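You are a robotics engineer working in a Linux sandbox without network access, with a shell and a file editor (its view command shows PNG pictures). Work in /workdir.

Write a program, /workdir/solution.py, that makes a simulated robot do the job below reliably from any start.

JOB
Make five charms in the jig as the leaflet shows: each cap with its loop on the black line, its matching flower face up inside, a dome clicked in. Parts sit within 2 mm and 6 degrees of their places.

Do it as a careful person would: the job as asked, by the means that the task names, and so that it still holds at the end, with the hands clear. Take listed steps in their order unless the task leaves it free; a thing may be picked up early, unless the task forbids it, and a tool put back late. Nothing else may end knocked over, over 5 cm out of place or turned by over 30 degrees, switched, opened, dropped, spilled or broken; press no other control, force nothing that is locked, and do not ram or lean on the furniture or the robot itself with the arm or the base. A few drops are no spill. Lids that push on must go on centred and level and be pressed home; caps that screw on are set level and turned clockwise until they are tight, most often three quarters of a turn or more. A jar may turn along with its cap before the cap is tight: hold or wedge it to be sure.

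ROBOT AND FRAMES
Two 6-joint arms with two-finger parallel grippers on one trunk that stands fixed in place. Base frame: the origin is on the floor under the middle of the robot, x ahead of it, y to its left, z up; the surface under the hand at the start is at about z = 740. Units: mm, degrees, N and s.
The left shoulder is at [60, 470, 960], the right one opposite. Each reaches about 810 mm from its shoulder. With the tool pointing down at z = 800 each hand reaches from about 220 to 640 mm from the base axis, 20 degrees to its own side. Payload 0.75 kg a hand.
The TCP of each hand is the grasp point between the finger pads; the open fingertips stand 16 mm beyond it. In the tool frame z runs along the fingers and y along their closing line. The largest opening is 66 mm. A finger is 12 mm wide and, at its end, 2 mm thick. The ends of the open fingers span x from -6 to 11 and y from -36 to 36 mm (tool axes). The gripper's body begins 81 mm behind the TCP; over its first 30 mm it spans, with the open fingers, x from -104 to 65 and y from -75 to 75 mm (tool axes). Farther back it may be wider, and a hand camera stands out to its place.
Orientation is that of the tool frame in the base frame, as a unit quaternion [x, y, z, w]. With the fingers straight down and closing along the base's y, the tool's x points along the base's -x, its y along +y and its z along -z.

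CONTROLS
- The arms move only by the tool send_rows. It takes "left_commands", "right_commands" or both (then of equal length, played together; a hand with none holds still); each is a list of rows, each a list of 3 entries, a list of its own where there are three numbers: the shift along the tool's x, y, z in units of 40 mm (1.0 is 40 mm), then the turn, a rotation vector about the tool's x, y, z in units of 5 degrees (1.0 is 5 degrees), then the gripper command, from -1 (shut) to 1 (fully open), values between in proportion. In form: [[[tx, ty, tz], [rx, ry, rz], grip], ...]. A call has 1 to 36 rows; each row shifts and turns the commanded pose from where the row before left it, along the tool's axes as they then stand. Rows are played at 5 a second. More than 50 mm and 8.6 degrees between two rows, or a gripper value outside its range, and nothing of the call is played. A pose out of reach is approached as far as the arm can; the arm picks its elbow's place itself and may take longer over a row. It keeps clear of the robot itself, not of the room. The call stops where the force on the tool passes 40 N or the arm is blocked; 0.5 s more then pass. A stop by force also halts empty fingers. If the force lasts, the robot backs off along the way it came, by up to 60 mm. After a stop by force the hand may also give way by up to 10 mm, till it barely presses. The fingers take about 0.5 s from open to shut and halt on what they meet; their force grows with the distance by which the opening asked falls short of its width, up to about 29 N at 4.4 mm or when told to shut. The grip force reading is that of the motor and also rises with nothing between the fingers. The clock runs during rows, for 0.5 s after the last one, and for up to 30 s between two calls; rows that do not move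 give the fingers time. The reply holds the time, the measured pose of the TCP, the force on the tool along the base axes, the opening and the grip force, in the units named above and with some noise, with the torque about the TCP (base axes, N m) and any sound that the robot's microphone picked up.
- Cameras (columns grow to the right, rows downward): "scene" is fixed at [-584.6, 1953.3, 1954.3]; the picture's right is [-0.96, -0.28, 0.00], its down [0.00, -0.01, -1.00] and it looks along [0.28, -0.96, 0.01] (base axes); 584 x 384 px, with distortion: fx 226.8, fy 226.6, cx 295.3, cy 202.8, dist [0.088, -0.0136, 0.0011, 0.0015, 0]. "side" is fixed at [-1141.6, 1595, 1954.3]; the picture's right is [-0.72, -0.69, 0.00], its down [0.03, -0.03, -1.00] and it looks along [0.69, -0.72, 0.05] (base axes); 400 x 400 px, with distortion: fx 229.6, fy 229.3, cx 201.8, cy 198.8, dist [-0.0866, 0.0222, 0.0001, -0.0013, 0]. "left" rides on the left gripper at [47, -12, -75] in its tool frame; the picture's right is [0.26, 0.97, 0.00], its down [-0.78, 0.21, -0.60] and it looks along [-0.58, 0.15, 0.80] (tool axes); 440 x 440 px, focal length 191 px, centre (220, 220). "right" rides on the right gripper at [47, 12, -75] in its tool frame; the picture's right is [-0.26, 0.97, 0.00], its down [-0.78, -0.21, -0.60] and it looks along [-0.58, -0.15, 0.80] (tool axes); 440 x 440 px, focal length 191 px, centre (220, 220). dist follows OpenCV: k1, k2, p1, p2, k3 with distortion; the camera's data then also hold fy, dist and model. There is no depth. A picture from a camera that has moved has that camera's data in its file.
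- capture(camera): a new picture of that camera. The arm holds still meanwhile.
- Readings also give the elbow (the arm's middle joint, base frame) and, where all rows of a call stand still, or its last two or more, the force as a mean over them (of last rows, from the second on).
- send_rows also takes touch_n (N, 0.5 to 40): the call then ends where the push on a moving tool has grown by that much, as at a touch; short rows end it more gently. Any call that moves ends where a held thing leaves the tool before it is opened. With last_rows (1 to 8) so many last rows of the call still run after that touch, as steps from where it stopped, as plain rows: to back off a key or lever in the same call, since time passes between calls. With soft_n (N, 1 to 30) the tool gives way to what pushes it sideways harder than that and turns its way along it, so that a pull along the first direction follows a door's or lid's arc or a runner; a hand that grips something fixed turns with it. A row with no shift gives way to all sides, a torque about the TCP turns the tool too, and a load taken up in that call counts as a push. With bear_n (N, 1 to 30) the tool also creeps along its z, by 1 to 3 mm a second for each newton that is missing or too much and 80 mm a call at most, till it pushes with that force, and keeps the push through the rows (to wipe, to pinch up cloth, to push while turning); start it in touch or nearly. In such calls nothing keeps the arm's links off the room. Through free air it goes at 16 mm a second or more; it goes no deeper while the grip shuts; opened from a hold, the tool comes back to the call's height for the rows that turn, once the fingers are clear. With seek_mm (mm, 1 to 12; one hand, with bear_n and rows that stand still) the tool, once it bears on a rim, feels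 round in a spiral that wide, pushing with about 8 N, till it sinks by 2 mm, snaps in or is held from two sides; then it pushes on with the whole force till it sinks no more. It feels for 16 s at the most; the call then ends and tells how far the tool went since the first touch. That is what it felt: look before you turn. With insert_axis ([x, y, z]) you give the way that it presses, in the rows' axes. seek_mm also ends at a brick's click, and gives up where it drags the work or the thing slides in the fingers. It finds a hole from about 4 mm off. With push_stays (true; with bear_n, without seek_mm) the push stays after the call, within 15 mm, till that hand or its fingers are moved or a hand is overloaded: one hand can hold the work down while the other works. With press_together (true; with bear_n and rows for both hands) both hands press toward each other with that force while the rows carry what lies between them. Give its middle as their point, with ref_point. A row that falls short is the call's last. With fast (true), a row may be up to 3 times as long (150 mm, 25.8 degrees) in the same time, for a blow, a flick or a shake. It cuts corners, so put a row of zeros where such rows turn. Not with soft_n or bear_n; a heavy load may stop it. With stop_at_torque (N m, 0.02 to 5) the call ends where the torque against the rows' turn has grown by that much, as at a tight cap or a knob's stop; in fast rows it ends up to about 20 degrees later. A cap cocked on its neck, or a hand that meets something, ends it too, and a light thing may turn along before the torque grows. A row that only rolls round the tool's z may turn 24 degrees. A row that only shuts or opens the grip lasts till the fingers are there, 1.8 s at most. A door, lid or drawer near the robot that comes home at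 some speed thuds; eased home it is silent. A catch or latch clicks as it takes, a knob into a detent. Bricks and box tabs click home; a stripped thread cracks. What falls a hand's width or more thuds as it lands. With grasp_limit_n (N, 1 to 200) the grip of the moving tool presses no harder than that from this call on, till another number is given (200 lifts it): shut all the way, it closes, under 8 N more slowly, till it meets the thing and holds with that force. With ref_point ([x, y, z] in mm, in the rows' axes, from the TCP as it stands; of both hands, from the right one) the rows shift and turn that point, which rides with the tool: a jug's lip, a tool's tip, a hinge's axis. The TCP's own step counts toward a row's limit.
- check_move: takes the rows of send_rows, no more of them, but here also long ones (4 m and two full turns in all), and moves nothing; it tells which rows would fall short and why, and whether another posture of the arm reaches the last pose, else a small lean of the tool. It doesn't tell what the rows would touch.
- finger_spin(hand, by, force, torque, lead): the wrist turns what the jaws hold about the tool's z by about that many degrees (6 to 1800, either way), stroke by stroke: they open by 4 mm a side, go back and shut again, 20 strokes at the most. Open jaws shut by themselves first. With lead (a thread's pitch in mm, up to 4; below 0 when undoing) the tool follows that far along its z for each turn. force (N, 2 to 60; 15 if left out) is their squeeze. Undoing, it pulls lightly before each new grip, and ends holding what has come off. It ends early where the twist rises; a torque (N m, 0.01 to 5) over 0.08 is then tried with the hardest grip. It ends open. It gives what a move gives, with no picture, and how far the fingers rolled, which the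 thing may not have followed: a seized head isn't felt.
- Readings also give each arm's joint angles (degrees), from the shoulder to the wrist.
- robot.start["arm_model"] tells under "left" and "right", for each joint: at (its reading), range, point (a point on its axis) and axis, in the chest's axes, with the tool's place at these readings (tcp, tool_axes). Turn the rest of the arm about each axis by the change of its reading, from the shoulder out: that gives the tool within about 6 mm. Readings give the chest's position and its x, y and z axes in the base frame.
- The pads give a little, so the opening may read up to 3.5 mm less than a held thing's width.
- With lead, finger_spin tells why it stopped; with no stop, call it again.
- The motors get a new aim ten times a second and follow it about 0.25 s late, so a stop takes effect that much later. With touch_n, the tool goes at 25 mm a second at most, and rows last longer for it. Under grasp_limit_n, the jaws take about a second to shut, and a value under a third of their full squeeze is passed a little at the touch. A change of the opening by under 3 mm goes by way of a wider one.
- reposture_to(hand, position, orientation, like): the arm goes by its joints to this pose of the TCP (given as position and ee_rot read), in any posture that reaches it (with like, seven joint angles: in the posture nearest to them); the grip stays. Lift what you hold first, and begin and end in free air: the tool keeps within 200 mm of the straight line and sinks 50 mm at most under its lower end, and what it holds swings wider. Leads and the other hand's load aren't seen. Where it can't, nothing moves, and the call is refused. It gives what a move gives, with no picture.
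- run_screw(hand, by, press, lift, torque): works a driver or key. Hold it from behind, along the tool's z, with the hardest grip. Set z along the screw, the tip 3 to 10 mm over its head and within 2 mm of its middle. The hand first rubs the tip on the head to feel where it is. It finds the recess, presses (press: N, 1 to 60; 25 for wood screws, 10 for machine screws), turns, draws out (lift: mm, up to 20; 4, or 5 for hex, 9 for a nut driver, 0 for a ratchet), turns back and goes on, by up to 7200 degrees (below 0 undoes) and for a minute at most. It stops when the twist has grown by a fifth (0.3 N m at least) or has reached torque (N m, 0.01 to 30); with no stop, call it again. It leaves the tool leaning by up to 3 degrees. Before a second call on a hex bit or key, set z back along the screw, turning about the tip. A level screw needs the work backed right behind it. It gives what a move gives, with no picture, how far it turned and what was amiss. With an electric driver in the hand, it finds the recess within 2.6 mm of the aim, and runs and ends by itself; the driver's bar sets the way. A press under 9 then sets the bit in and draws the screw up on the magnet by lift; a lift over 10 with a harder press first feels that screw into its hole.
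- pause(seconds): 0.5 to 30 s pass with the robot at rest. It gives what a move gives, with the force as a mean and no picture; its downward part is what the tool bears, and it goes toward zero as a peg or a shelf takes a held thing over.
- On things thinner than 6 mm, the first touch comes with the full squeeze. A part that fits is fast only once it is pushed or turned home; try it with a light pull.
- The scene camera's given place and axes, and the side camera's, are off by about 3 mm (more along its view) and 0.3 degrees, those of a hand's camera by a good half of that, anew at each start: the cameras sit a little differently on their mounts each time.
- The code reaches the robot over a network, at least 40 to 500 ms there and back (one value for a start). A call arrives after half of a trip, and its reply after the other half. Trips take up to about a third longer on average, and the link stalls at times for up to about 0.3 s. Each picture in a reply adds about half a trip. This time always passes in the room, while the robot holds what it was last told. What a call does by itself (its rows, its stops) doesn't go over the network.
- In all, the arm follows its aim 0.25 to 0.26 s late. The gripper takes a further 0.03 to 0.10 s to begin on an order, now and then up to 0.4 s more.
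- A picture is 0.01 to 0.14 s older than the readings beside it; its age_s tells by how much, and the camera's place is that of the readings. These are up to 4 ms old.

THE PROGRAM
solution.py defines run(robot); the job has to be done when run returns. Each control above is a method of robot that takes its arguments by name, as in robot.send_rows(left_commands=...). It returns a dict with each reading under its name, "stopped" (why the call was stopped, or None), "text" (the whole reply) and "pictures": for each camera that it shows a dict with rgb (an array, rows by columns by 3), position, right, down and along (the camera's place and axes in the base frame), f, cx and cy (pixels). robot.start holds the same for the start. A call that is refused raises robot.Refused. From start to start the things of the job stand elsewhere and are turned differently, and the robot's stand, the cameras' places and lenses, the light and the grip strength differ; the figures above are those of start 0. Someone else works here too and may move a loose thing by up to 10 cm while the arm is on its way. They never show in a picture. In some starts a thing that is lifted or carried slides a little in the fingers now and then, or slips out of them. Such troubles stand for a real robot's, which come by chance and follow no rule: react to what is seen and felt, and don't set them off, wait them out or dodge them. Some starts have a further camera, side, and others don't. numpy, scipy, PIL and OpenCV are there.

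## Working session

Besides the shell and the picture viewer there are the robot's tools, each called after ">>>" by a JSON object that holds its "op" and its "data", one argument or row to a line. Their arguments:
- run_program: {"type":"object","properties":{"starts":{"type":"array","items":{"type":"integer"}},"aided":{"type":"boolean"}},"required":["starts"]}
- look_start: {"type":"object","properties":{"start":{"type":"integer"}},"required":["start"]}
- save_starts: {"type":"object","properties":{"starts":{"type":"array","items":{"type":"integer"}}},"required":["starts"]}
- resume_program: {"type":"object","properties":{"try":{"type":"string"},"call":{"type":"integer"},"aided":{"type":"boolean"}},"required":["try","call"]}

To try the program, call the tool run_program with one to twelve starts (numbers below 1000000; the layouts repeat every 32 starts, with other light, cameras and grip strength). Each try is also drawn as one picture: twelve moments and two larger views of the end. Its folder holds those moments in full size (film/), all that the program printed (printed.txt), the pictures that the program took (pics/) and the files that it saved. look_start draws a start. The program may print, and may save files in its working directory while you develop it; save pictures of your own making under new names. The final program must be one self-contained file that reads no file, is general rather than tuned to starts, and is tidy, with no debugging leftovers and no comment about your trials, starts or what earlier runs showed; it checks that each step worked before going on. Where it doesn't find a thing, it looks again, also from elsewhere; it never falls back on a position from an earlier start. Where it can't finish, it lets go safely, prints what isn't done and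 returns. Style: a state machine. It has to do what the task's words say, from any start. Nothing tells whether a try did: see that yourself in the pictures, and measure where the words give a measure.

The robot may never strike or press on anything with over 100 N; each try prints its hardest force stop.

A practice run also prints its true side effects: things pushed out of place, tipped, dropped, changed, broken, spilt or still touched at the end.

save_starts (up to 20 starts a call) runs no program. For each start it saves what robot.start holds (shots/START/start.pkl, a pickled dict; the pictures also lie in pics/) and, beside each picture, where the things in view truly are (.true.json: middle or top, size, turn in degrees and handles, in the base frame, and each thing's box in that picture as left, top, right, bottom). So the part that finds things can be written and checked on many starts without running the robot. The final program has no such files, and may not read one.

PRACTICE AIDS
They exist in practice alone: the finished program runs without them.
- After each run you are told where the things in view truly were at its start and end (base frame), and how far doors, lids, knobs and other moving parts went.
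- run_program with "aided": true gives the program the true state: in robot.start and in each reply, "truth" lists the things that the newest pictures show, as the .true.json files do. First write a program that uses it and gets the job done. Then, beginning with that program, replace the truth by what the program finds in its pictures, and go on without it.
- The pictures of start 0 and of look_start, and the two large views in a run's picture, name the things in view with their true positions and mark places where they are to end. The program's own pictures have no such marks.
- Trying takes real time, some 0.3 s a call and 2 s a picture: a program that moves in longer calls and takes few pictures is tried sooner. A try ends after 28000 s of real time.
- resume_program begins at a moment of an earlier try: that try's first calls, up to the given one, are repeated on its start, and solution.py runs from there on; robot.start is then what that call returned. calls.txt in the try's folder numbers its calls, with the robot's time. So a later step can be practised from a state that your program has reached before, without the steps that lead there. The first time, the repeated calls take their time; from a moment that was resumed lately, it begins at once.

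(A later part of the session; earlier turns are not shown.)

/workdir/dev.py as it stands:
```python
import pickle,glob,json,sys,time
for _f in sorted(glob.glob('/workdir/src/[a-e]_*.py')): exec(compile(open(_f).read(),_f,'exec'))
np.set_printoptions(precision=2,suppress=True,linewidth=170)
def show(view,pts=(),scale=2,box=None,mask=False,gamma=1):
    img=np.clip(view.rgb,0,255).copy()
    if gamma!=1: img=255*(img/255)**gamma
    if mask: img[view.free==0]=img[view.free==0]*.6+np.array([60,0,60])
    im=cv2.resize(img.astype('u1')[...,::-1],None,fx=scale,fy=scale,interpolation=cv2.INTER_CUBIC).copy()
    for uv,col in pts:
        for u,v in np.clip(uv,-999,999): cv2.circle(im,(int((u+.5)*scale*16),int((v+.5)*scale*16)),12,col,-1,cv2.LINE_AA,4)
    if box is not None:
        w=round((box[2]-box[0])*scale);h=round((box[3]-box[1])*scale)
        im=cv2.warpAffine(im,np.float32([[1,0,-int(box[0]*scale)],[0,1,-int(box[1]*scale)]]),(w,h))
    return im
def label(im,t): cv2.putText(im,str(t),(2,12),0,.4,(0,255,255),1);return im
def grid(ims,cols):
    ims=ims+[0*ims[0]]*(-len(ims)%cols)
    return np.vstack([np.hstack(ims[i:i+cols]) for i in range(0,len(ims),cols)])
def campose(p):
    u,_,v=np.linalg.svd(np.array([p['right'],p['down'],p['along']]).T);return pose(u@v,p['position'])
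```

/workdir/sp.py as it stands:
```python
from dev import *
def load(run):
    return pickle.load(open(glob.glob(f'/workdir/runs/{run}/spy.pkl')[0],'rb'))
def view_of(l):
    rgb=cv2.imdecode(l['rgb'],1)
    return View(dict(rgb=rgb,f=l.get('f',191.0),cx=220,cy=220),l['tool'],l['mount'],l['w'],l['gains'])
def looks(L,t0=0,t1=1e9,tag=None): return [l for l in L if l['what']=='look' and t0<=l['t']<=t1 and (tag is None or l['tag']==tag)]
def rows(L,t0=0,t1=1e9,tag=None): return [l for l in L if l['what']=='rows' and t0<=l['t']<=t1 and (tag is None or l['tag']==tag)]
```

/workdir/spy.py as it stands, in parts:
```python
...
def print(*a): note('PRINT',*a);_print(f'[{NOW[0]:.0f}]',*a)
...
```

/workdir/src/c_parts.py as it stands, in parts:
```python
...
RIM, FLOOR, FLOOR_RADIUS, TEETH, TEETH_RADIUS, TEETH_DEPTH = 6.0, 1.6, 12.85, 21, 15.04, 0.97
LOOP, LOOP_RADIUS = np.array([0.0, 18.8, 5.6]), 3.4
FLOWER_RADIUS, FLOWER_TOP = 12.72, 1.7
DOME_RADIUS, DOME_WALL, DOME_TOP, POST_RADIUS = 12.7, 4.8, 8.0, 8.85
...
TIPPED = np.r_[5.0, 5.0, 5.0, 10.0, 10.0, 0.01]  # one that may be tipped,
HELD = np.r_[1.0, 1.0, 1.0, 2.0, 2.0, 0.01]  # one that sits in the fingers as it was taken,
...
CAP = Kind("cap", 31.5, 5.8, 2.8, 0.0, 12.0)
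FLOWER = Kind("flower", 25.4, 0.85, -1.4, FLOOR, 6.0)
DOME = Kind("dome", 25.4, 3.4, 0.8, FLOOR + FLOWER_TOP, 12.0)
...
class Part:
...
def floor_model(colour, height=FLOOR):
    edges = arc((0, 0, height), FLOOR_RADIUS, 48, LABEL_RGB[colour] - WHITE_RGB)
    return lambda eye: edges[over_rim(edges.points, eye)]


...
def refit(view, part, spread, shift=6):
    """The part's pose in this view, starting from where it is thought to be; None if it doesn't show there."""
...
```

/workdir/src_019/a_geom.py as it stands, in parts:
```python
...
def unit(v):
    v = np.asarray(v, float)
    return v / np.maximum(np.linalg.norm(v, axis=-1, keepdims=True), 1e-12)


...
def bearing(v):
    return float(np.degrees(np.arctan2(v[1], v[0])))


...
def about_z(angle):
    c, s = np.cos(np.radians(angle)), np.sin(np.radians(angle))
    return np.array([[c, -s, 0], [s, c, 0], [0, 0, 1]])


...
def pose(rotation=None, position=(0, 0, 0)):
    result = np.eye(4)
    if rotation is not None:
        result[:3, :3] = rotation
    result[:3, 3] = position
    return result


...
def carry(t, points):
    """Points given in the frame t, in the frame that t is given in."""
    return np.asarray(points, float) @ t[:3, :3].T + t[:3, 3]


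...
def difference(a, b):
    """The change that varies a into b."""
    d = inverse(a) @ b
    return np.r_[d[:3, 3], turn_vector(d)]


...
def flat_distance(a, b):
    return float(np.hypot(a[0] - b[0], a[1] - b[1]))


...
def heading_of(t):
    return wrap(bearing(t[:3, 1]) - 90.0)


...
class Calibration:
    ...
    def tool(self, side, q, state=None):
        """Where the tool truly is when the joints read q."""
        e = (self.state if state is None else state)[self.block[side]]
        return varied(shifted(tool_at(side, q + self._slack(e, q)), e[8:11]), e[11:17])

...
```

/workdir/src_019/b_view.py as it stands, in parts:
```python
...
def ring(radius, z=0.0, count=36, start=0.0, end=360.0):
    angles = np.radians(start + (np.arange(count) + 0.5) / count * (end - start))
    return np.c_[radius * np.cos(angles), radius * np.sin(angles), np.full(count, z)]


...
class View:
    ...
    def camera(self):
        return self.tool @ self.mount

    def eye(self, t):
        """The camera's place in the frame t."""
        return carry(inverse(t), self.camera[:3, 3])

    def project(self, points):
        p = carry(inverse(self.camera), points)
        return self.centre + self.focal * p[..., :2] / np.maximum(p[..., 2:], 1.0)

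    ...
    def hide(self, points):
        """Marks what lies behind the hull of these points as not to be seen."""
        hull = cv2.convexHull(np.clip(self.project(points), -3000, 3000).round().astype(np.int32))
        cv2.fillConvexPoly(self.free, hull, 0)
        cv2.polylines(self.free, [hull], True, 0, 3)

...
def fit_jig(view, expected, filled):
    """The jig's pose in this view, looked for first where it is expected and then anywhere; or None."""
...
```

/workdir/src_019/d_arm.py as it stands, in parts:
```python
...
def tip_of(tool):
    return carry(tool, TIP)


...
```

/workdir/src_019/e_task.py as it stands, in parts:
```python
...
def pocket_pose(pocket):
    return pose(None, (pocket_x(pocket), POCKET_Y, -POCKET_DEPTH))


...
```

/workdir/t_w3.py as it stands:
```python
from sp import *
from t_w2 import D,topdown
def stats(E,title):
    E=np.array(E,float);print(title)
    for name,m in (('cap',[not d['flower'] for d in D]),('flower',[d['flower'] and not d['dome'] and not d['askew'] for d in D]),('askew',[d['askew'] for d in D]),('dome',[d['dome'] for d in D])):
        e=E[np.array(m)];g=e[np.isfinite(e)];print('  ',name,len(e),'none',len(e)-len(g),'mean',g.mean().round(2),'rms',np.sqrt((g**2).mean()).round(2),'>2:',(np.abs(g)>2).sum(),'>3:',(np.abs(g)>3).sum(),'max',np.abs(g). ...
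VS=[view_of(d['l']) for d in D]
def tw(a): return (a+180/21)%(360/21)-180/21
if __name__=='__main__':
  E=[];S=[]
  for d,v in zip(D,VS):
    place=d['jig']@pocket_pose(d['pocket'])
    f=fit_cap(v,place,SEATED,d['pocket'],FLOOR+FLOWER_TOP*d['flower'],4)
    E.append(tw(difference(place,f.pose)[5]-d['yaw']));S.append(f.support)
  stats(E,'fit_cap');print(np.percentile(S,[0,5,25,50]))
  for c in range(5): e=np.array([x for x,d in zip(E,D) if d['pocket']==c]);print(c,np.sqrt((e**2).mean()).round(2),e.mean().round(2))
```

View /workdir/v/a.png

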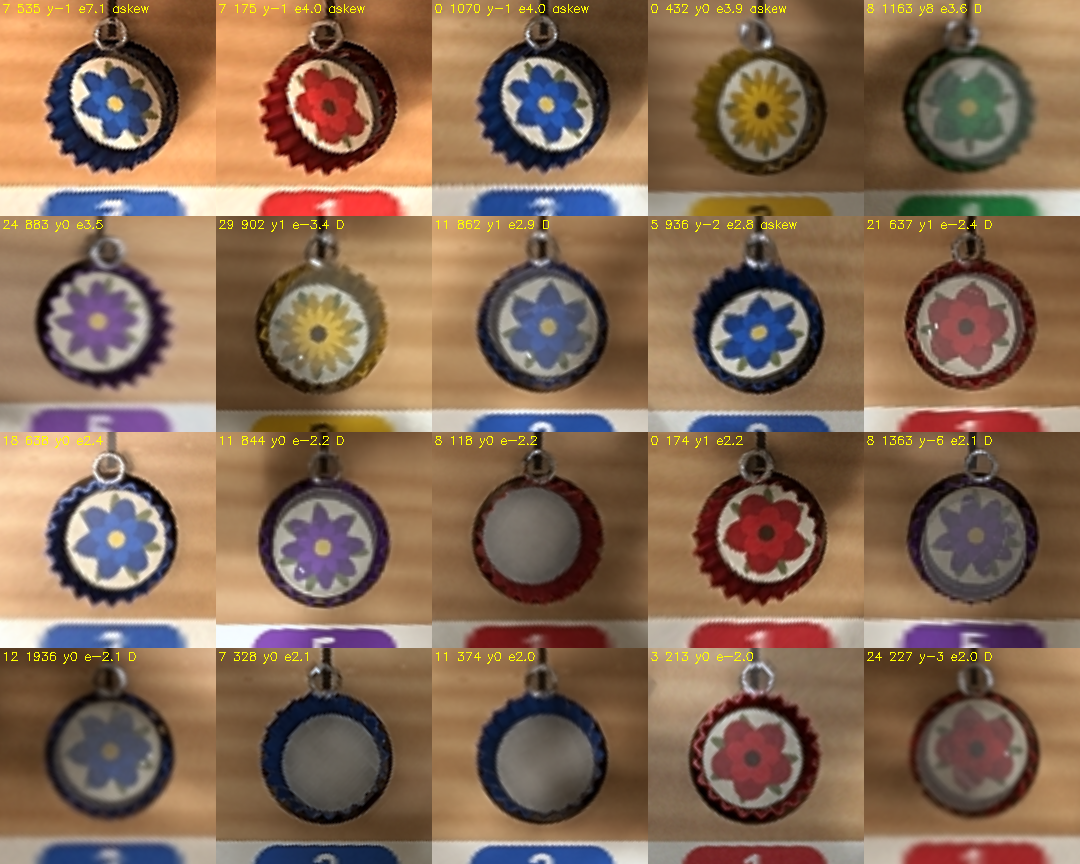

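```bash
cd /workdir && cat > t_bias.py <<'EOF'
from sp import *
import sys
R={'dome':[],'flower':[],'cap':[]}
for pre in sys.argv[1:]:
  for d in sorted(glob.glob(f'runs/{pre}_start*')):
    L=pickle.load(open(d+'/spy.pkl','rb'));J=None
    for i,l in enumerate(L):
        for x in l.get('truth') or []:
            if x[0]=='charm jig': J=x
        if l['what']=='note' and l['text'].startswith('> place'):
            _,_,col,kind=l['text'].split()
            seq=[]
            for m in L[i+1:]:
                if m['tag']!='place': break
                if m['what']=='rows' and m['truth']: seq.append(m)
            held=[m for m in seq if m['grip']==0]
            if not held or len(held)==len(seq): continue
            m=held[-1];name={'dome':'glass dome','flower':col+' flower disc','cap':col+' charm cap'}[kind]
            def get(m,name,near): return [x for x in m['truth'] if x[0]==name and flat_distance(x[1],near)<25]
            tip=tip_of(m['tool']);p=get(m,name,tip);c=get(seq[-1],col+' charm cap',tip);e=get(seq[-1],name,tip)
            if not p or not c or not e: continue
            centre=np.array(c[0][1])-about_z(c[0][2])@(0,3.3,3.0)
            ref=np.array(e[0][1]);askew=(e[0][3] or 0)-(c[0][3] or 0)>2
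            H=about_z(heading_of(m['tool'])).T
            off=H@(np.array(p[0][1])-centre-(about_z(p[0][2])@(0,3.3,0) if kind=='cap' else 0));off2=H@(np.array(p[0][1])-ref)
            R[kind].append(np.r_[off,off2,askew,np.degrees(np.arcsin(-m['tool'][2,0])),(p[0][3] or 0)-(c[0][3] or 0)])
for k,r in R.items():
    r=np.array(r);ok=r[:,6]==0
    print(k,len(r),'vs cap mean',r[:,:3].mean(0),'sd',r[:,:3].std(0),'| vs final mean',r[ok,3:6].mean(0),'sd',r[ok,3:6].std(0))
    for a,b in ((-20,10),(10,25),(25,50)):
        m=(r[:,7]>=a)&(r[:,7]<b)
        if m.any(): print('    lean',a,b,m.sum(),r[m,:3].mean(0),r[m,:3].std(0),'askew',r[m,6].sum())
    if (~ok).any(): print(r[~ok][:,[0,1,2,7,8]])
EOF
python3 t_bias.py 019
```

```text
dome 49 vs cap mean [-0.66  0.26 11.82] sd [1.16 0.96 1.38] | vs final mean [-0.35  0.14  2.9 ] sd [1.19 0.94 1.42]
    lean -20 10 29 [-1.07  0.33 12.21] [1.14 0.98 1.35] askew 0.0
    lean 10 25 16 [-0.04  0.24 11.25] [0.9  0.99 1.3 ] askew 0.0
    lean 25 50 4 [-0.16 -0.21 11.25] [0.93 0.39 0.83] askew 0.0
flower 52 vs cap mean [-1.25 -0.01 11.73] sd [1.02 0.73 1.36] | vs final mean [-0.97 -0.03  9.22] sd [0.96 0.61 1.28]
    lean -20 10 1 [-2.12 -0.5   9.  ] [0. 0. 0.] askew 0.0
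    lean 10 25 10 [-0.68  0.23 11.2 ] [1.21 0.66 0.87] askew 0.0
    lean 25 50 41 [-1.37 -0.05 11.93] [0.92 0.74 1.37] askew 7.0
[[-1.57 -1.27 14.   26.17  0.  ]
 [-2.17  1.11 13.   31.29  0.  ]
 [-2.69 -0.32 12.   31.13 -1.  ]
 [-1.89 -0.1  15.   32.48  0.  ]
 [-2.59  0.73 11.   26.81  0.  ]
 [-2.87 -0.4  14.   39.73  0.  ]
 [-3.48  0.91 11.   29.85  0.  ]]
cap 65 vs cap mean [-0.56 -0.01  7.06] sd [0.86 0.66 1.05] | vs final mean [-0.56 -0.01  4.06] sd [0.86 0.66 1.05]
    lean -20 10 32 [-0.47  0.14  6.91] [0.75 0.78 1.16] askew 0.0
    lean 10 25 26 [-0.67 -0.19  7.23] [0.94 0.47 0.93] askew 0.0
    lean 25 50 7 [-0.59  0.03  7.14] [0.95 0.47 0.83] askew 0.0
```

```bash
cd /workdir && cat > t_bias2.py <<'EOF'
from sp import *
import sys
KINDS={'cap':CAP,'flower':FLOWER,'dome':DOME};R={k:[] for k in KINDS};S=[]
for pre in sys.argv[1:]:
  for d in sorted(glob.glob(f'runs/{pre}_start*')):
    L=pickle.load(open(d+'/spy.pkl','rb'));J=None
    for i,l in enumerate(L):
        if l['what']=='note' and l['text'].startswith('> place'):
            _,_,col,kind=l['text'].split();K=KINDS[kind]
            lk=[m for m in L[:i] if m['what']=='look'][-1]
            seq=[]
            for m in L[i+1:]:
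                if m['tag']!='place': break
                if m['what']=='rows' and m['truth']: seq.append(m)
            held=[m for m in seq if m['grip']==0]
            if not held or len(held)==len(seq) or lk['flower'] and kind=='cap': continue
            name={'dome':'glass dome','flower':col+' flower disc','cap':col+' charm cap'}[kind]
            def get(m,name,near): return [x for x in m['truth'] if x[0]==name and flat_distance(x[1],near)<30]
            tip=tip_of(held[-1]['tool']);p0=get(lk,name,tip);p1=get(held[-1],name,tip);c=get(seq[-1],col+' charm cap',tip)
            if not p0 or not p1 or not c: continue
            v=view_of(lk);part=Part(K,lk['pocket'],v.tool@lk['held'],1,0.0)
            firm=refit(v,part,HELD,3);free=refit(v,part,TIPPED,3) if K is not DOME else firm
            if firm is None or free is None: continue
            v.hide(carry(v.tool@lk['held'],np.vstack([ring(17,0,12),ring(17,DOME_TOP,12)])))
            fit=fit_jig(v,lk['jig'],set(lk['filled']))
            seat=fit.pose@(pocket_pose(lk['pocket']) if lk['cap'] is None else lk['cap'])
            mid={'cap':(0,3.3,3),'flower':(0,0,0.85),'dome':(0,0,4)}[kind]
            H=about_z(heading_of(lk['tool'])).T
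            def est(t): return carry(t,mid)-carry(seat,(0,3.3,3))
            true=np.array(p0[0][1])-c[0][1]
            kin=(np.array(p1[0][1])-p0[0][1])-(tip_of(held[-1]['tool'])-tip_of(lk['tool']))
            ray=unit(v.camera[:3,3]-firm[:3,3])
            R[kind].append(np.r_[H@(true-est(firm)),H@(true-est(free)),H@(true-est(part.pose)),H@kin,H@ray,int(d.split('start')[1]),lk['side']=='left'])
for k,r in R.items():
    r=np.array(r);print(k,len(r),'ray',r[:,12:15].mean(0))
    for n,nm in enumerate(('firm','free','prior','descent')): print('   ',nm,r[:,3*n:3*n+3].mean(0),r[:,3*n:3*n+3].std(0))
    print('   along ray by camera',{(int(s),int(a)):round(float((r[m,:3]*r[m,12:15]).sum(1).mean()),1) for s in np.unique(r[:,15]) for a in (0,1) if (m:=(r[:,15]==s)&(r[:,16]==a)).any()})
EOF
python3 t_bias2.py 019
```

```text
cap 65 ray [-0.55 -0.03  0.81]
    firm [-0.92  0.06  1.3 ] [0.61 0.57 0.53]
    free [-0.85  0.07  1.2 ] [0.64 0.56 0.57]
    prior [-0.92  0.07  1.27] [0.67 0.58 0.55]
    descent [ 0.31 -0.01 -0.12] [0.48 0.55 0.52]
   along ray by camera {(0, 1): 1.6, (3, 0): 1.8, (3, 1): 1.2, (5, 0): 0.9, (5, 1): 2.0, (7, 1): 1.4, (8, 1): 1.7, (11, 0): 1.4, (11, 1): 2.5, (12, 0): 2.1, (12, 1): 1.7, (15, 0): 1.7, (18, 0): 1.4, (18, 1): 1.2, (21, 0): 1.3, (21, 1): 2.0, (24, 0): 2.3, (24, 1): 1.3, (29, 0): 1.8, (29, 1): 1.4}
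flower 28 ray [-0.8   0.09  0.57]
    firm [-1.48  0.17  0.75] [1.   0.49 0.47]
    free [-1.59  0.23  0.89] [0.86 0.52 0.78]
    prior [-1.49  0.09  0.79] [1.09 0.48 0.42]
    descent [ 0.33 -0.15  0.05] [0.67 0.56 0.46]
   along ray by camera {(0, 0): 2.2, (0, 1): 3.5, (3, 0): 1.9, (5, 0): 2.3, (7, 0): 3.0, (7, 1): 2.3, (8, 0): 0.8, (8, 1): 0.8, (11, 0): 1.9, (11, 1): 1.7, (15, 0): -0.4, (18, 0): 0.5, (21, 0): 1.1, (24, 0): 0.0, (29, 0): 1.8, (29, 1): 2.5}
dome 49 ray [-0.55  0.12  0.81]
    firm [-0.6   0.2   0.74] [0.96 0.91 1.22]
    free [-0.6   0.2   0.74] [0.96 0.91 1.22]
    prior [-0.74  0.2   1.06] [0.97 0.79 1.33]
    descent [ 0.19 -0.11 -0.02] [0.55 0.5  0.41]
   along ray by camera {(0, 0): 0.2, (0, 1): 0.4, (3, 0): 0.5, (5, 0): 1.7, (7, 0): 0.2, (7, 1): 2.2, (8, 0): 1.5, (8, 1): 0.5, (11, 0): 1.2, (12, 0): -0.1, (15, 0): 0.8, (18, 0): 1.7, (21, 0): 1.2, (24, 0): 1.9, (29, 0): 0.3, (29, 1): -0.1}
```

```bash
cd /workdir && cat > t_w7.py <<'EOF'
from t_w3 import *
for name,sel in (('floor',lambda d:not d['flower']),('flower',lambda d:d['flower'] and not d['dome'] and not d['askew']),('domed',lambda d:d['dome'])):
    R=[]
    for d,v in zip(D,VS):
        if not sel(d): continue
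        place=d['jig']@pocket_pose(d['pocket']);h=FLOOR+FLOWER_TOP*d['flower']
        f=v.fit(floor_model(d['pocket'],h),place,np.r_[3,3,5,0.01,0.01,0.01],4,(3,2,1.5,1.5))
        if f.support<0.8: continue
        e=v.eye(place)-(0,0,h);off=difference(place,f.pose)[:3];az=unit(e*(1,1,0))
        # point where the ray through the fitted centre meets the nominal level
        c=off-e*off[2]/e[2];scale=e[2]/(e[2]-off[2])
        R.append((c@az,np.hypot(*e[:2])/e[2],FLOOR_RADIUS*scale,*c[:2],e[2],int(d['run'].split('start')[1]),d['l']['side']=='left',d['pocket']))
    R=np.array(R);dz=-(R[:,0]@R[:,1])/(R[:,1]@R[:,1])
    print(name,len(R),'toward-camera offset',R[:,0].mean().round(2),R[:,0].std().round(2),'=> height error',dz.round(2),'radius at nominal level',R[:,2].mean().round(2),R[:,2].std().round(2),'corrected',(R[:,2]*(1-dz/R[:,5])).mean().round(2),'xy mean',R[:,3:5].mean(0),'by colour',[R[R[:,8]==c,2].mean().round(2) for c in range(5)])
EOF
python3 t_w7.py; python3 - <<'EOF'
import json,glob
t=json.load(open(glob.glob('/workdir/shots/0/pics/*left*.true.json')[0]))
for x in (t if isinstance(t,list) else t['things']): print(x['name'],x.get('size'),x.get('foot_top_z'))
EOF
```

```text
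floor 63 toward-camera offset 0.05 0.29 => height error -0.04 radius at nominal level 12.72 0.06 corrected 12.72 xy mean [ 0.06 -0.05] by colour [np.float64(12.73), np.float64(12.69), np.float64(12.72), np.float64(12.73), np.float64(12.72)]
flower 47 toward-camera offset -0.1 0.46 => height error 0.13 radius at nominal level 12.75 0.06 corrected 12.74 xy mean [ 0.09 -0.04] by colour [np.float64(12.79), np.float64(12.7), np.float64(12.78), np.float64(12.77), np.float64(12.73)]
domed 141 toward-camera offset 0.18 0.61 => height error -0.25 radius at nominal level 12.78 0.15 corrected 12.81 xy mean [-0.06  0.01] by colour [np.float64(12.8), np.float64(12.75), np.float64(12.76), np.float64(12.83), np.float64(12.74)]
charm jig [280.0, 72.0, 22.0] [740.0, 778.0]
red charm cap [32.0, 39.0, 6.0] [757.0, 763.0]
yellow charm cap [32.0, 39.0, 6.0] [757.0, 763.0]
yellow flower disc [25.0, 25.0, 2.0] [757.0, 759.0]
blue charm cap [32.0, 39.0, 6.0] [757.0, 763.0]
blue flower disc [25.0, 25.0, 2.0] [757.0, 759.0]
green charm cap [32.0, 39.0, 6.0] [757.0, 763.0]
purple charm cap [32.0, 39.0, 6.0] [757.0, 763.0]
purple flower disc [25.0, 25.0, 2.0] [757.0, 759.0]
glass dome [25.0, 25.0, 8.0] [757.0, 765.0]
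glass dome [25.0, 25.0, 8.0] [757.0, 765.0]
charms project board [720.0, 240.0, 17.0] [740.0, 757.0]
teal t-shirt None None
shirt basket [300.0, 230.0, 50.0] [740.0, 790.0]
charm leaflet [420.0, 193.0, 265.0] [740.0, 1005.0]
```

```bash
cd /workdir && cat > t_k3.py <<'EOF'
from sp import *
import sys
ims=[]
for run,t0,t1,col in (('019_start7',70,114,'red'),('019_start21',182,210,'yellow')):
  L=load(run)
  for l in L:
    if not t0<=l['t']<=t1: continue
    if l['what']=='note' and ('held' in l['text'] or 'settle' in l['text']): print('   #',l['text'])
    tr=[x for x in l.get('truth') or [] if x[0]==col+' charm cap']
    if l['what']=='rows' and l['tag'] in('place','grasp') and tr: print(l['t'],l['tag'],tr[0][1:],round(heading_of(l['tool']),1),l['w'])
    if l['what']=='look' and l['part'] is not None and l['tag']!='search':
        v=view_of(l);t=l['part'] if l['held'] is None else l['tool']@l['held']
        print(l['t'],l['tag'],'est yaw',round(bearing(t[:3,0]),1),tr[0][1:] if tr else None,round(heading_of(l['tool']),1))
        c=v.project(t[:3,3]);ims.append(label(show(v,[(v.project(carry(t,LOOP+ring(5,0,12))),(0,255,0))],2.4,(c[0]-62.5,c[1]-62.5,c[0]+62.5,c[1]+62.5))[:300,:300],f"{run[9:]} {l['t']:.0f} {l['tag']}"))
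cv2.imwrite('v/a.png',grid([cv2.resize(i,(300,300)) for i in ims],5))
EOF
python3 t_k3.py
```

```text
89.1 approach est yaw -55.1 ([588.0, 182.0, 760.0], -55.0, 0) 35.0
91.0 approach est yaw -55.6 ([588.0, 182.0, 760.0], -55.0, 0) 34.6
93.1 grasp ([588.0, 182.0, 760.0], -55.0, 0) 34.3 42.9
94.3 grasp ([588.0, 182.0, 760.0], -55.0, 0) 34.6 42.9
   #    settle True 1 [-0.27 -0.44  0.98] [-0.33  0.5  -0.2 ]
95.7 grasp ([589.0, 181.0, 760.0], -55.0, 0) 34.5 31.8
97.5 grasp ([586.0, 182.0, 779.0], -55.0, 0) 34.6 31.8
97.5 grasp est yaw -55.5 ([586.0, 182.0, 779.0], -55.0, 0) 34.7
   #    held [-0.19  0.25 -0.17  0.18  0.29  0.29] 31.8
103.9 carry est yaw -175.8 ([551.0, 38.0, 794.0], -175.0, 4) -85.9
   #    held [ 0.04  0.04 -0.34  0.15  0.18  0.36] 31.8
105.8 place ([550.0, 41.0, 780.0], -175.0, 3) -85.9 31.8
107.0 place ([549.0, 40.0, 781.0], -176.0, 3) -86.2 31.8
108.2 place ([550.0, 38.0, 781.0], -176.0, 4) -86.1 31.8
   #    settle True 2 [ 0.56  2.12 -0.72] [ 0.08 -0.17  0.78]
109.8 place ([548.0, 40.0, 777.0], -161.0, 2) -86.3 30.7
111.0 place ([550.0, 40.0, 778.0], -161.0, 2) -86.0 30.7
   #    settle True 1 [-2.32  0.41 -1.15] [-0.06 -0.08 -0.48]
112.0 place ([550.0, 38.0, 774.0], -159.0, 3) -86.2 40.0
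113.8 place ([550.0, 38.0, 774.0], -159.0, 3) -86.2 40.0
188.0 approach est yaw -110.8 ([468.0, 164.0, 760.0], -110.0, 0) -60.6
189.9 approach est yaw -110.3 ([468.0, 164.0, 760.0], -110.0, 0) -60.6
192.1 grasp ([468.0, 164.0, 760.0], -110.0, 0) -60.4 42.9
193.2 grasp ([468.0, 164.0, 760.0], -110.0, 0) -60.7 42.9
   #    settle True 1 [-0.91 -0.57 -0.35] [ 0.07 -0.65 -0.35]
195.0 grasp ([469.0, 164.0, 760.0], -110.0, 1) -60.8 31.2
196.8 grasp ([469.0, 164.0, 783.0], -110.0, 1) -60.8 31.2
196.8 grasp est yaw -110.6 ([469.0, 164.0, 783.0], -110.0, 1) -60.8
   #    held [-0.28  0.18  0.38  0.1   0.74  0.35] 31.2
200.8 carry est yaw -52.7 ([341.0, 29.0, 787.0], -52.0, 3) -3.2
   #    held [-0.01  0.08 -0.36 -0.74  0.28  4.75] 31.2
202.5 place ([341.0, 28.0, 773.0], -57.0, 4) -7.9 31.2
203.7 place ([342.0, 27.0, 774.0], -57.0, 5) -8.0 31.2
   #    settle True 1 [-0.91  0.45 -2.16] [ 0.51 -0.43 -0.55]
205.3 place ([342.0, 27.0, 772.0], -57.0, 5) -8.0 31.2
206.4 place ([343.0, 27.0, 771.0], -57.0, 5) -8.1 31.2
207.6 place ([342.0, 27.0, 771.0], -57.0, 4) -8.0 31.2
   #    settle True 2 [ 0.13 -1.    1.47] [ 0.09 -0.43  0.17]
208.5 place ([344.0, 28.0, 766.0], -56.0, 3) -7.9 39.4
```

View /workdir/v/a.png

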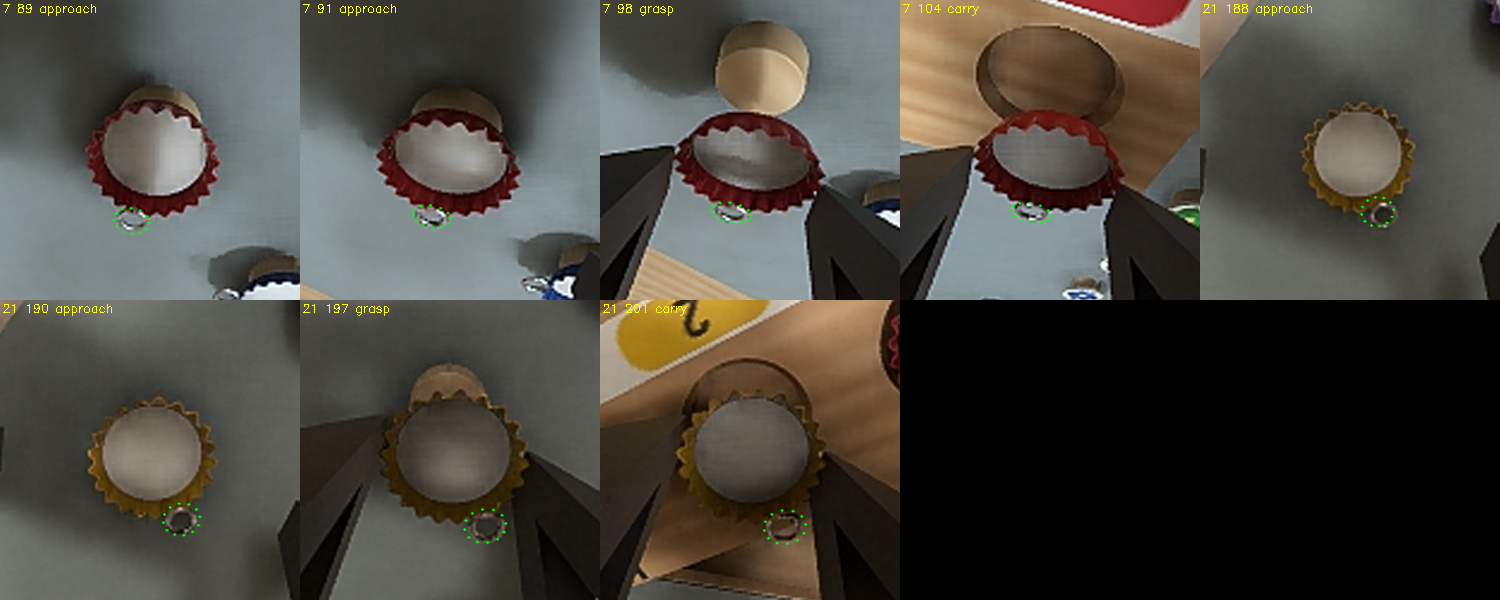

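```bash
cd /workdir && ls && wc -l src/* && cat build.sh && cat src/a_geom.py
```

```text
base.py
build.sh
cal1.pkl
dev.py
dump.py
ed.py
exp.py
layouts.pkl
loopf.pkl
mont.py
mount.pkl
pics
runs
seat.pkl
shots
solution.py
sp.py
spy.py
src
src_019
start0
t1.py
t_bias.py
t_bias2.py
t_c0.py
t_c1.py
t_c2.py
t_d0.py
t_d1.py
t_e0.py
t_e1.py
t_e2.py
t_e3.py
t_e4.py
t_f.py
t_fing.py
t_g.py
t_j.py
t_jig.py
t_k.py
t_k2.py
t_k3.py
t_kin.py
t_log.py
t_p0.py
t_p1.py
t_p2.py
t_p3.py
t_p4.py
t_p5.py
t_p6.py
t_p7.py
t_p8.py
t_plan.py
t_q.py
t_r.py
t_rel.py
t_s.py
t_seat.py
t_set.py
t_w.py
t_w2.py
t_w3.py
t_w4.py
t_w5.py
t_w6.py
t_w7.py
t_y.py
t_z.py
v
vis0.py
  248 src/a_geom.py
  285 src/b_view.py
  291 src/c_parts.py
  180 src/d_arm.py
  104 src/d_plan.py
  555 src/e_task.py
 1663 total
#!/bin/bash
cat src/[a-e]_*.py "$@" > solution.py && python3 -c "import ast;ast.parse(open('solution.py').read())" && python3 -m pyflakes solution.py 2>/dev/null | head
"""Makes five bottle-cap charms in the jig, in the order of the leaflet.

The arms are soft and read their own pose only roughly, so every pick and placement is steered by the
hand cameras: models of the fingers, the jig and the parts are fitted to edges in the pictures.
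Units: mm, degrees, N. A pose is a 4 x 4 matrix in the base frame.
"""
import itertools
from collections import Counter
from dataclasses import dataclass, replace
from enum import Enum, auto

import cv2
import numpy as np

SIDES = ("left", "right")
COLOURS = ("red", "yellow", "blue", "green", "purple")  # pockets 1 to 5


# ---------------------------------------------------------------------------- geometry

def unit(v):
    v = np.asarray(v, float)
    return v / np.maximum(np.linalg.norm(v, axis=-1, keepdims=True), 1e-12)


def norm(v):
    return float(np.linalg.norm(v))


def wrap(angle):
    return (angle + 180.0) % 360.0 - 180.0


def bearing(v):
    return float(np.degrees(np.arctan2(v[1], v[0])))


def angle_between(a, b):
    return float(np.degrees(np.arccos(np.clip(unit(a) @ unit(b), -1, 1))))


def turn(vector):
    """The rotation matrix of a rotation vector."""
    return cv2.Rodrigues(np.radians(np.asarray(vector, float)))[0]


def turn_vector(rotation):
    return np.degrees(cv2.Rodrigues(np.ascontiguousarray(rotation[:3, :3]))[0].ravel())


def about_y(angle):
    c, s = np.cos(np.radians(angle)), np.sin(np.radians(angle))
    return np.array([[c, 0, s], [0, 1, 0], [-s, 0, c]])


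def about_z(angle):
    c, s = np.cos(np.radians(angle)), np.sin(np.radians(angle))
    return np.array([[c, -s, 0], [s, c, 0], [0, 0, 1]])


def from_quaternion(q):
    q = unit(q)
    return turn(unit(q[:3]) * np.degrees(2 * np.arctan2(norm(q[:3]), q[3])))


def to_quaternion(rotation):
    vector = turn_vector(rotation)
    half = np.radians(norm(vector)) / 2
    return np.r_[unit(vector) * np.sin(half), np.cos(half)]


def pose(rotation=None, position=(0, 0, 0)):
    result = np.eye(4)
    if rotation is not None:
        result[:3, :3] = rotation
    result[:3, 3] = position
    return result


def inverse(t):
    return pose(t[:3, :3].T, -t[:3, :3].T @ t[:3, 3])


def carry(t, points):
    """Points given in the frame t, in the frame that t is given in."""
    return np.asarray(points, float) @ t[:3, :3].T + t[:3, 3]


def shifted(t, by):
    return pose(t[:3, :3], t[:3, 3] + by)


def above(t, height):
    return shifted(t, (0, 0, height))


def varied(t, change):
    """t shifted by change[:3] and turned by change[3:], both in its own axes."""
    return t @ pose(turn(change[3:]), change[:3])


def difference(a, b):
    """The change that varies a into b."""
    d = inverse(a) @ b
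    return np.r_[d[:3, 3], turn_vector(d)]


def tilt_of(t):
    return angle_between(t[:3, 2], (0, 0, 1))


def flat_distance(a, b):
    return float(np.hypot(a[0] - b[0], a[1] - b[1]))


def leaning(heading, lean):
    """Tool axes with the fingers down, tipped by lean toward heading; the closing line stays level."""
    return about_z(heading) @ about_y(180.0 - lean)


def heading_of(t):
    return wrap(bearing(t[:3, 1]) - 90.0)


# ---------------------------------------------------------------------------- the robot's build

SHOULDER = {"left": np.array([60.0, 470.0, 960.0]), "right": np.array([60.0, -470.0, 960.0])}
MIRROR = {"left": -1.0, "right": 1.0}
UPPER_ARM, FOREARM, HAND_LENGTH = np.array([59.6, 0.0, 300.0]), 300.0, 199.75
WRIST_REACH = 594.0
TIP = np.array([3.9, 0.0, 15.6])  # middle between the fingertips' end edges, tool frame
TIP_HALF_WIDTH = 5.1
FULL_OPENING = 66.0
CAMERA_MOUNT = {
    "left": pose(about_z(165.18) @ about_y(36.61) @ about_z(-90.03), (47.35, -12.45, -75.7)),
    "right": pose(about_z(-165.13) @ about_y(36.64) @ about_z(-90.01), (47.3, 12.55, -76.0)),
}


def tool_at(side, q):
    """The tool's pose at the six joint angles q, by the nominal build."""
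    m = MIRROR[side]
    upper = about_z(m * q[0]) @ about_y(q[1])
    fore = upper @ about_y(q[2])
    hand = fore @ about_z(m * q[3]) @ about_y(q[4]) @ about_z(m * q[5])
    return pose(hand, SHOULDER[side] + upper @ UPPER_ARM + fore[:, 2] * FOREARM + hand[:, 2] * HAND_LENGTH)


def wrist_of(side, t):
    """The wrist's place as seen from the shoulder."""
    return t[:3, 3] - t[:3, 2] * HAND_LENGTH - SHOULDER[side]


def within_reach(side, t, reach):
    """t, drawn level toward the shoulder as far as is needed to keep the wrist within reach."""
    wrist = wrist_of(side, t)
    excess = np.hypot(*wrist[:2]) - np.sqrt(reach ** 2 - wrist[2] ** 2)
    return shifted(t, -max(0.0, excess) * unit(wrist * (1, 1, 0)))


def joints_at(side, t):
    """The inverse of tool_at, with the elbow up and the wrist bent down."""
    m, wrist, upper = MIRROR[side], wrist_of(side, t), norm(UPPER_ARM)
    crook = np.degrees(np.arctan2(UPPER_ARM[0], UPPER_ARM[2]))
    bend = np.arccos(np.clip((wrist @ wrist - upper ** 2 - FOREARM ** 2) / (2 * upper * FOREARM), -1, 1))
    slope = np.arctan2(np.hypot(*wrist[:2]), wrist[2]) - np.arctan2(FOREARM * np.sin(bend), upper + FOREARM * np.cos(bend))
    swing, shoulder, elbow = bearing(wrist), np.degrees(slope) - crook, np.degrees(bend) + crook
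    w = (about_z(swing) @ about_y(shoulder + elbow)).T @ t[:3, :3]
    roll, pitch, spin = np.degrees([np.arctan2(w[1, 2], w[0, 2]), np.arccos(np.clip(w[2, 2], -1, 1)),
                                    np.arctan2(w[2, 1], -w[2, 0])])
    return np.array([m * swing, shoulder, elbow, m * roll, pitch, m * spin])


def blend_readings(side, t, q):
    """The joint angles from the readings of the tool's pose and of the joints, which are rounded about alike."""
    exact = joints_at(side, t)
    slope = np.array([difference(t, tool_at(side, exact + 0.01 * e)) / 0.01 for e in np.eye(6)]).T
    return exact + np.linalg.solve(slope.T @ slope + np.eye(6), np.clip(wrap(q - exact), -1, 1))


class Calibration:
    """A Kalman filter on how the arms truly differ from their readings, fed with views of the jig.

    Each arm has six joint offsets, two sags, a shift of its base and a shift and turn of its hand;
    the last six states are the jig's pose.
    """
    SPREAD = np.r_[1.5, 1.5, 1.5, 4.0, 2.0, 3.0, 0.6, 0.6, [1.0] * 3, [0.6] * 3, [0.3] * 3]
    NOISE = np.r_[[0.5] * 3, [0.2] * 3]
    JIG_SPREAD = np.r_[[50.0] * 3, [15.0] * 3]
    JIG_DRIFT = np.r_[0.1, 0.1, 0.02, 0.02, 0.02, 0.05]

    def __init__(self):
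        n = len(self.SPREAD)
        self.block = {"left": slice(0, n), "right": slice(n, 2 * n)}
        self.state = np.zeros(2 * n + 6)
        self.covariance = np.diag(np.r_[self.SPREAD, self.SPREAD, self.JIG_SPREAD] ** 2)
        self.jig = None

    @staticmethod
    def _slack(errors, q):
        fore, upper = np.sin(np.radians([q[1] + q[2], q[1] + 11.0]))
        return errors[:6] + [0, errors[6] * (upper + fore - 1.6), errors[7] * (fore - 0.9), 0, 0, 0]

    def tool(self, side, q, state=None):
        """Where the tool truly is when the joints read q."""
        e = (self.state if state is None else state)[self.block[side]]
        return varied(shifted(tool_at(side, q + self._slack(e, q)), e[8:11]), e[11:17])

    def joints(self, side, t):
        """What the joints read when the tool truly is at t."""
        e = self.state[self.block[side]]
        q = joints_at(side, shifted(t @ inverse(varied(np.eye(4), e[11:17])), -e[8:11]))
        return q - self._slack(e, q - e[:6])

    def forget_jig(self, rough):
        """Starts the jig's pose afresh, because it was first found or has been moved."""
        self.jig = rough
        self.covariance[-6:] = 0
        self.covariance[:, -6:] = 0
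        self.covariance[-6:, -6:] = np.diag(self.JIG_SPREAD ** 2)

    def _expectation(self, side, q, seen, state):
        def misfit(s):
            return difference(seen, inverse(self.tool(side, q, s)) @ varied(self.jig, s[-6:]))
        value, slope = misfit(state), np.zeros((6, len(state)))
        for i in itertools.chain(range(len(state))[self.block[side]], range(len(state))[-6:]):
            slope[:, i] = (misfit(state + 0.01 * np.eye(len(state))[i]) - value) / 0.01
        return value, slope

    def learn(self, side, q, seen, covariance):
        """Takes in the jig's pose as seen in the tool frame."""
        lever = np.eye(6)
        lever[:3, 3:] = np.cross(np.eye(3), inverse(seen)[:3, 3]).T * -np.pi / 180
        noise = covariance + lever @ np.diag(self.NOISE ** 2) @ lever.T
        self.covariance[-6:, -6:] += np.diag(self.JIG_DRIFT ** 2)
        state = self.state
        for attempt in range(3):
            value, slope = self._expectation(side, q, seen, state)
            spread = slope @ self.covariance @ slope.T + noise
            if attempt == 0 and value @ np.linalg.solve(spread, value) > 60:
                self.forget_jig(self.tool(side, q) @ seen)
                continue
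            gain = self.covariance @ slope.T @ np.linalg.inv(spread)
            state = self.state - gain @ (value + slope @ (self.state - state))
        self.covariance = self.covariance - gain @ spread @ gain.T
        self.jig = varied(self.jig, state[-6:])
        self.state = np.r_[state[:-6], np.zeros(6)]
```

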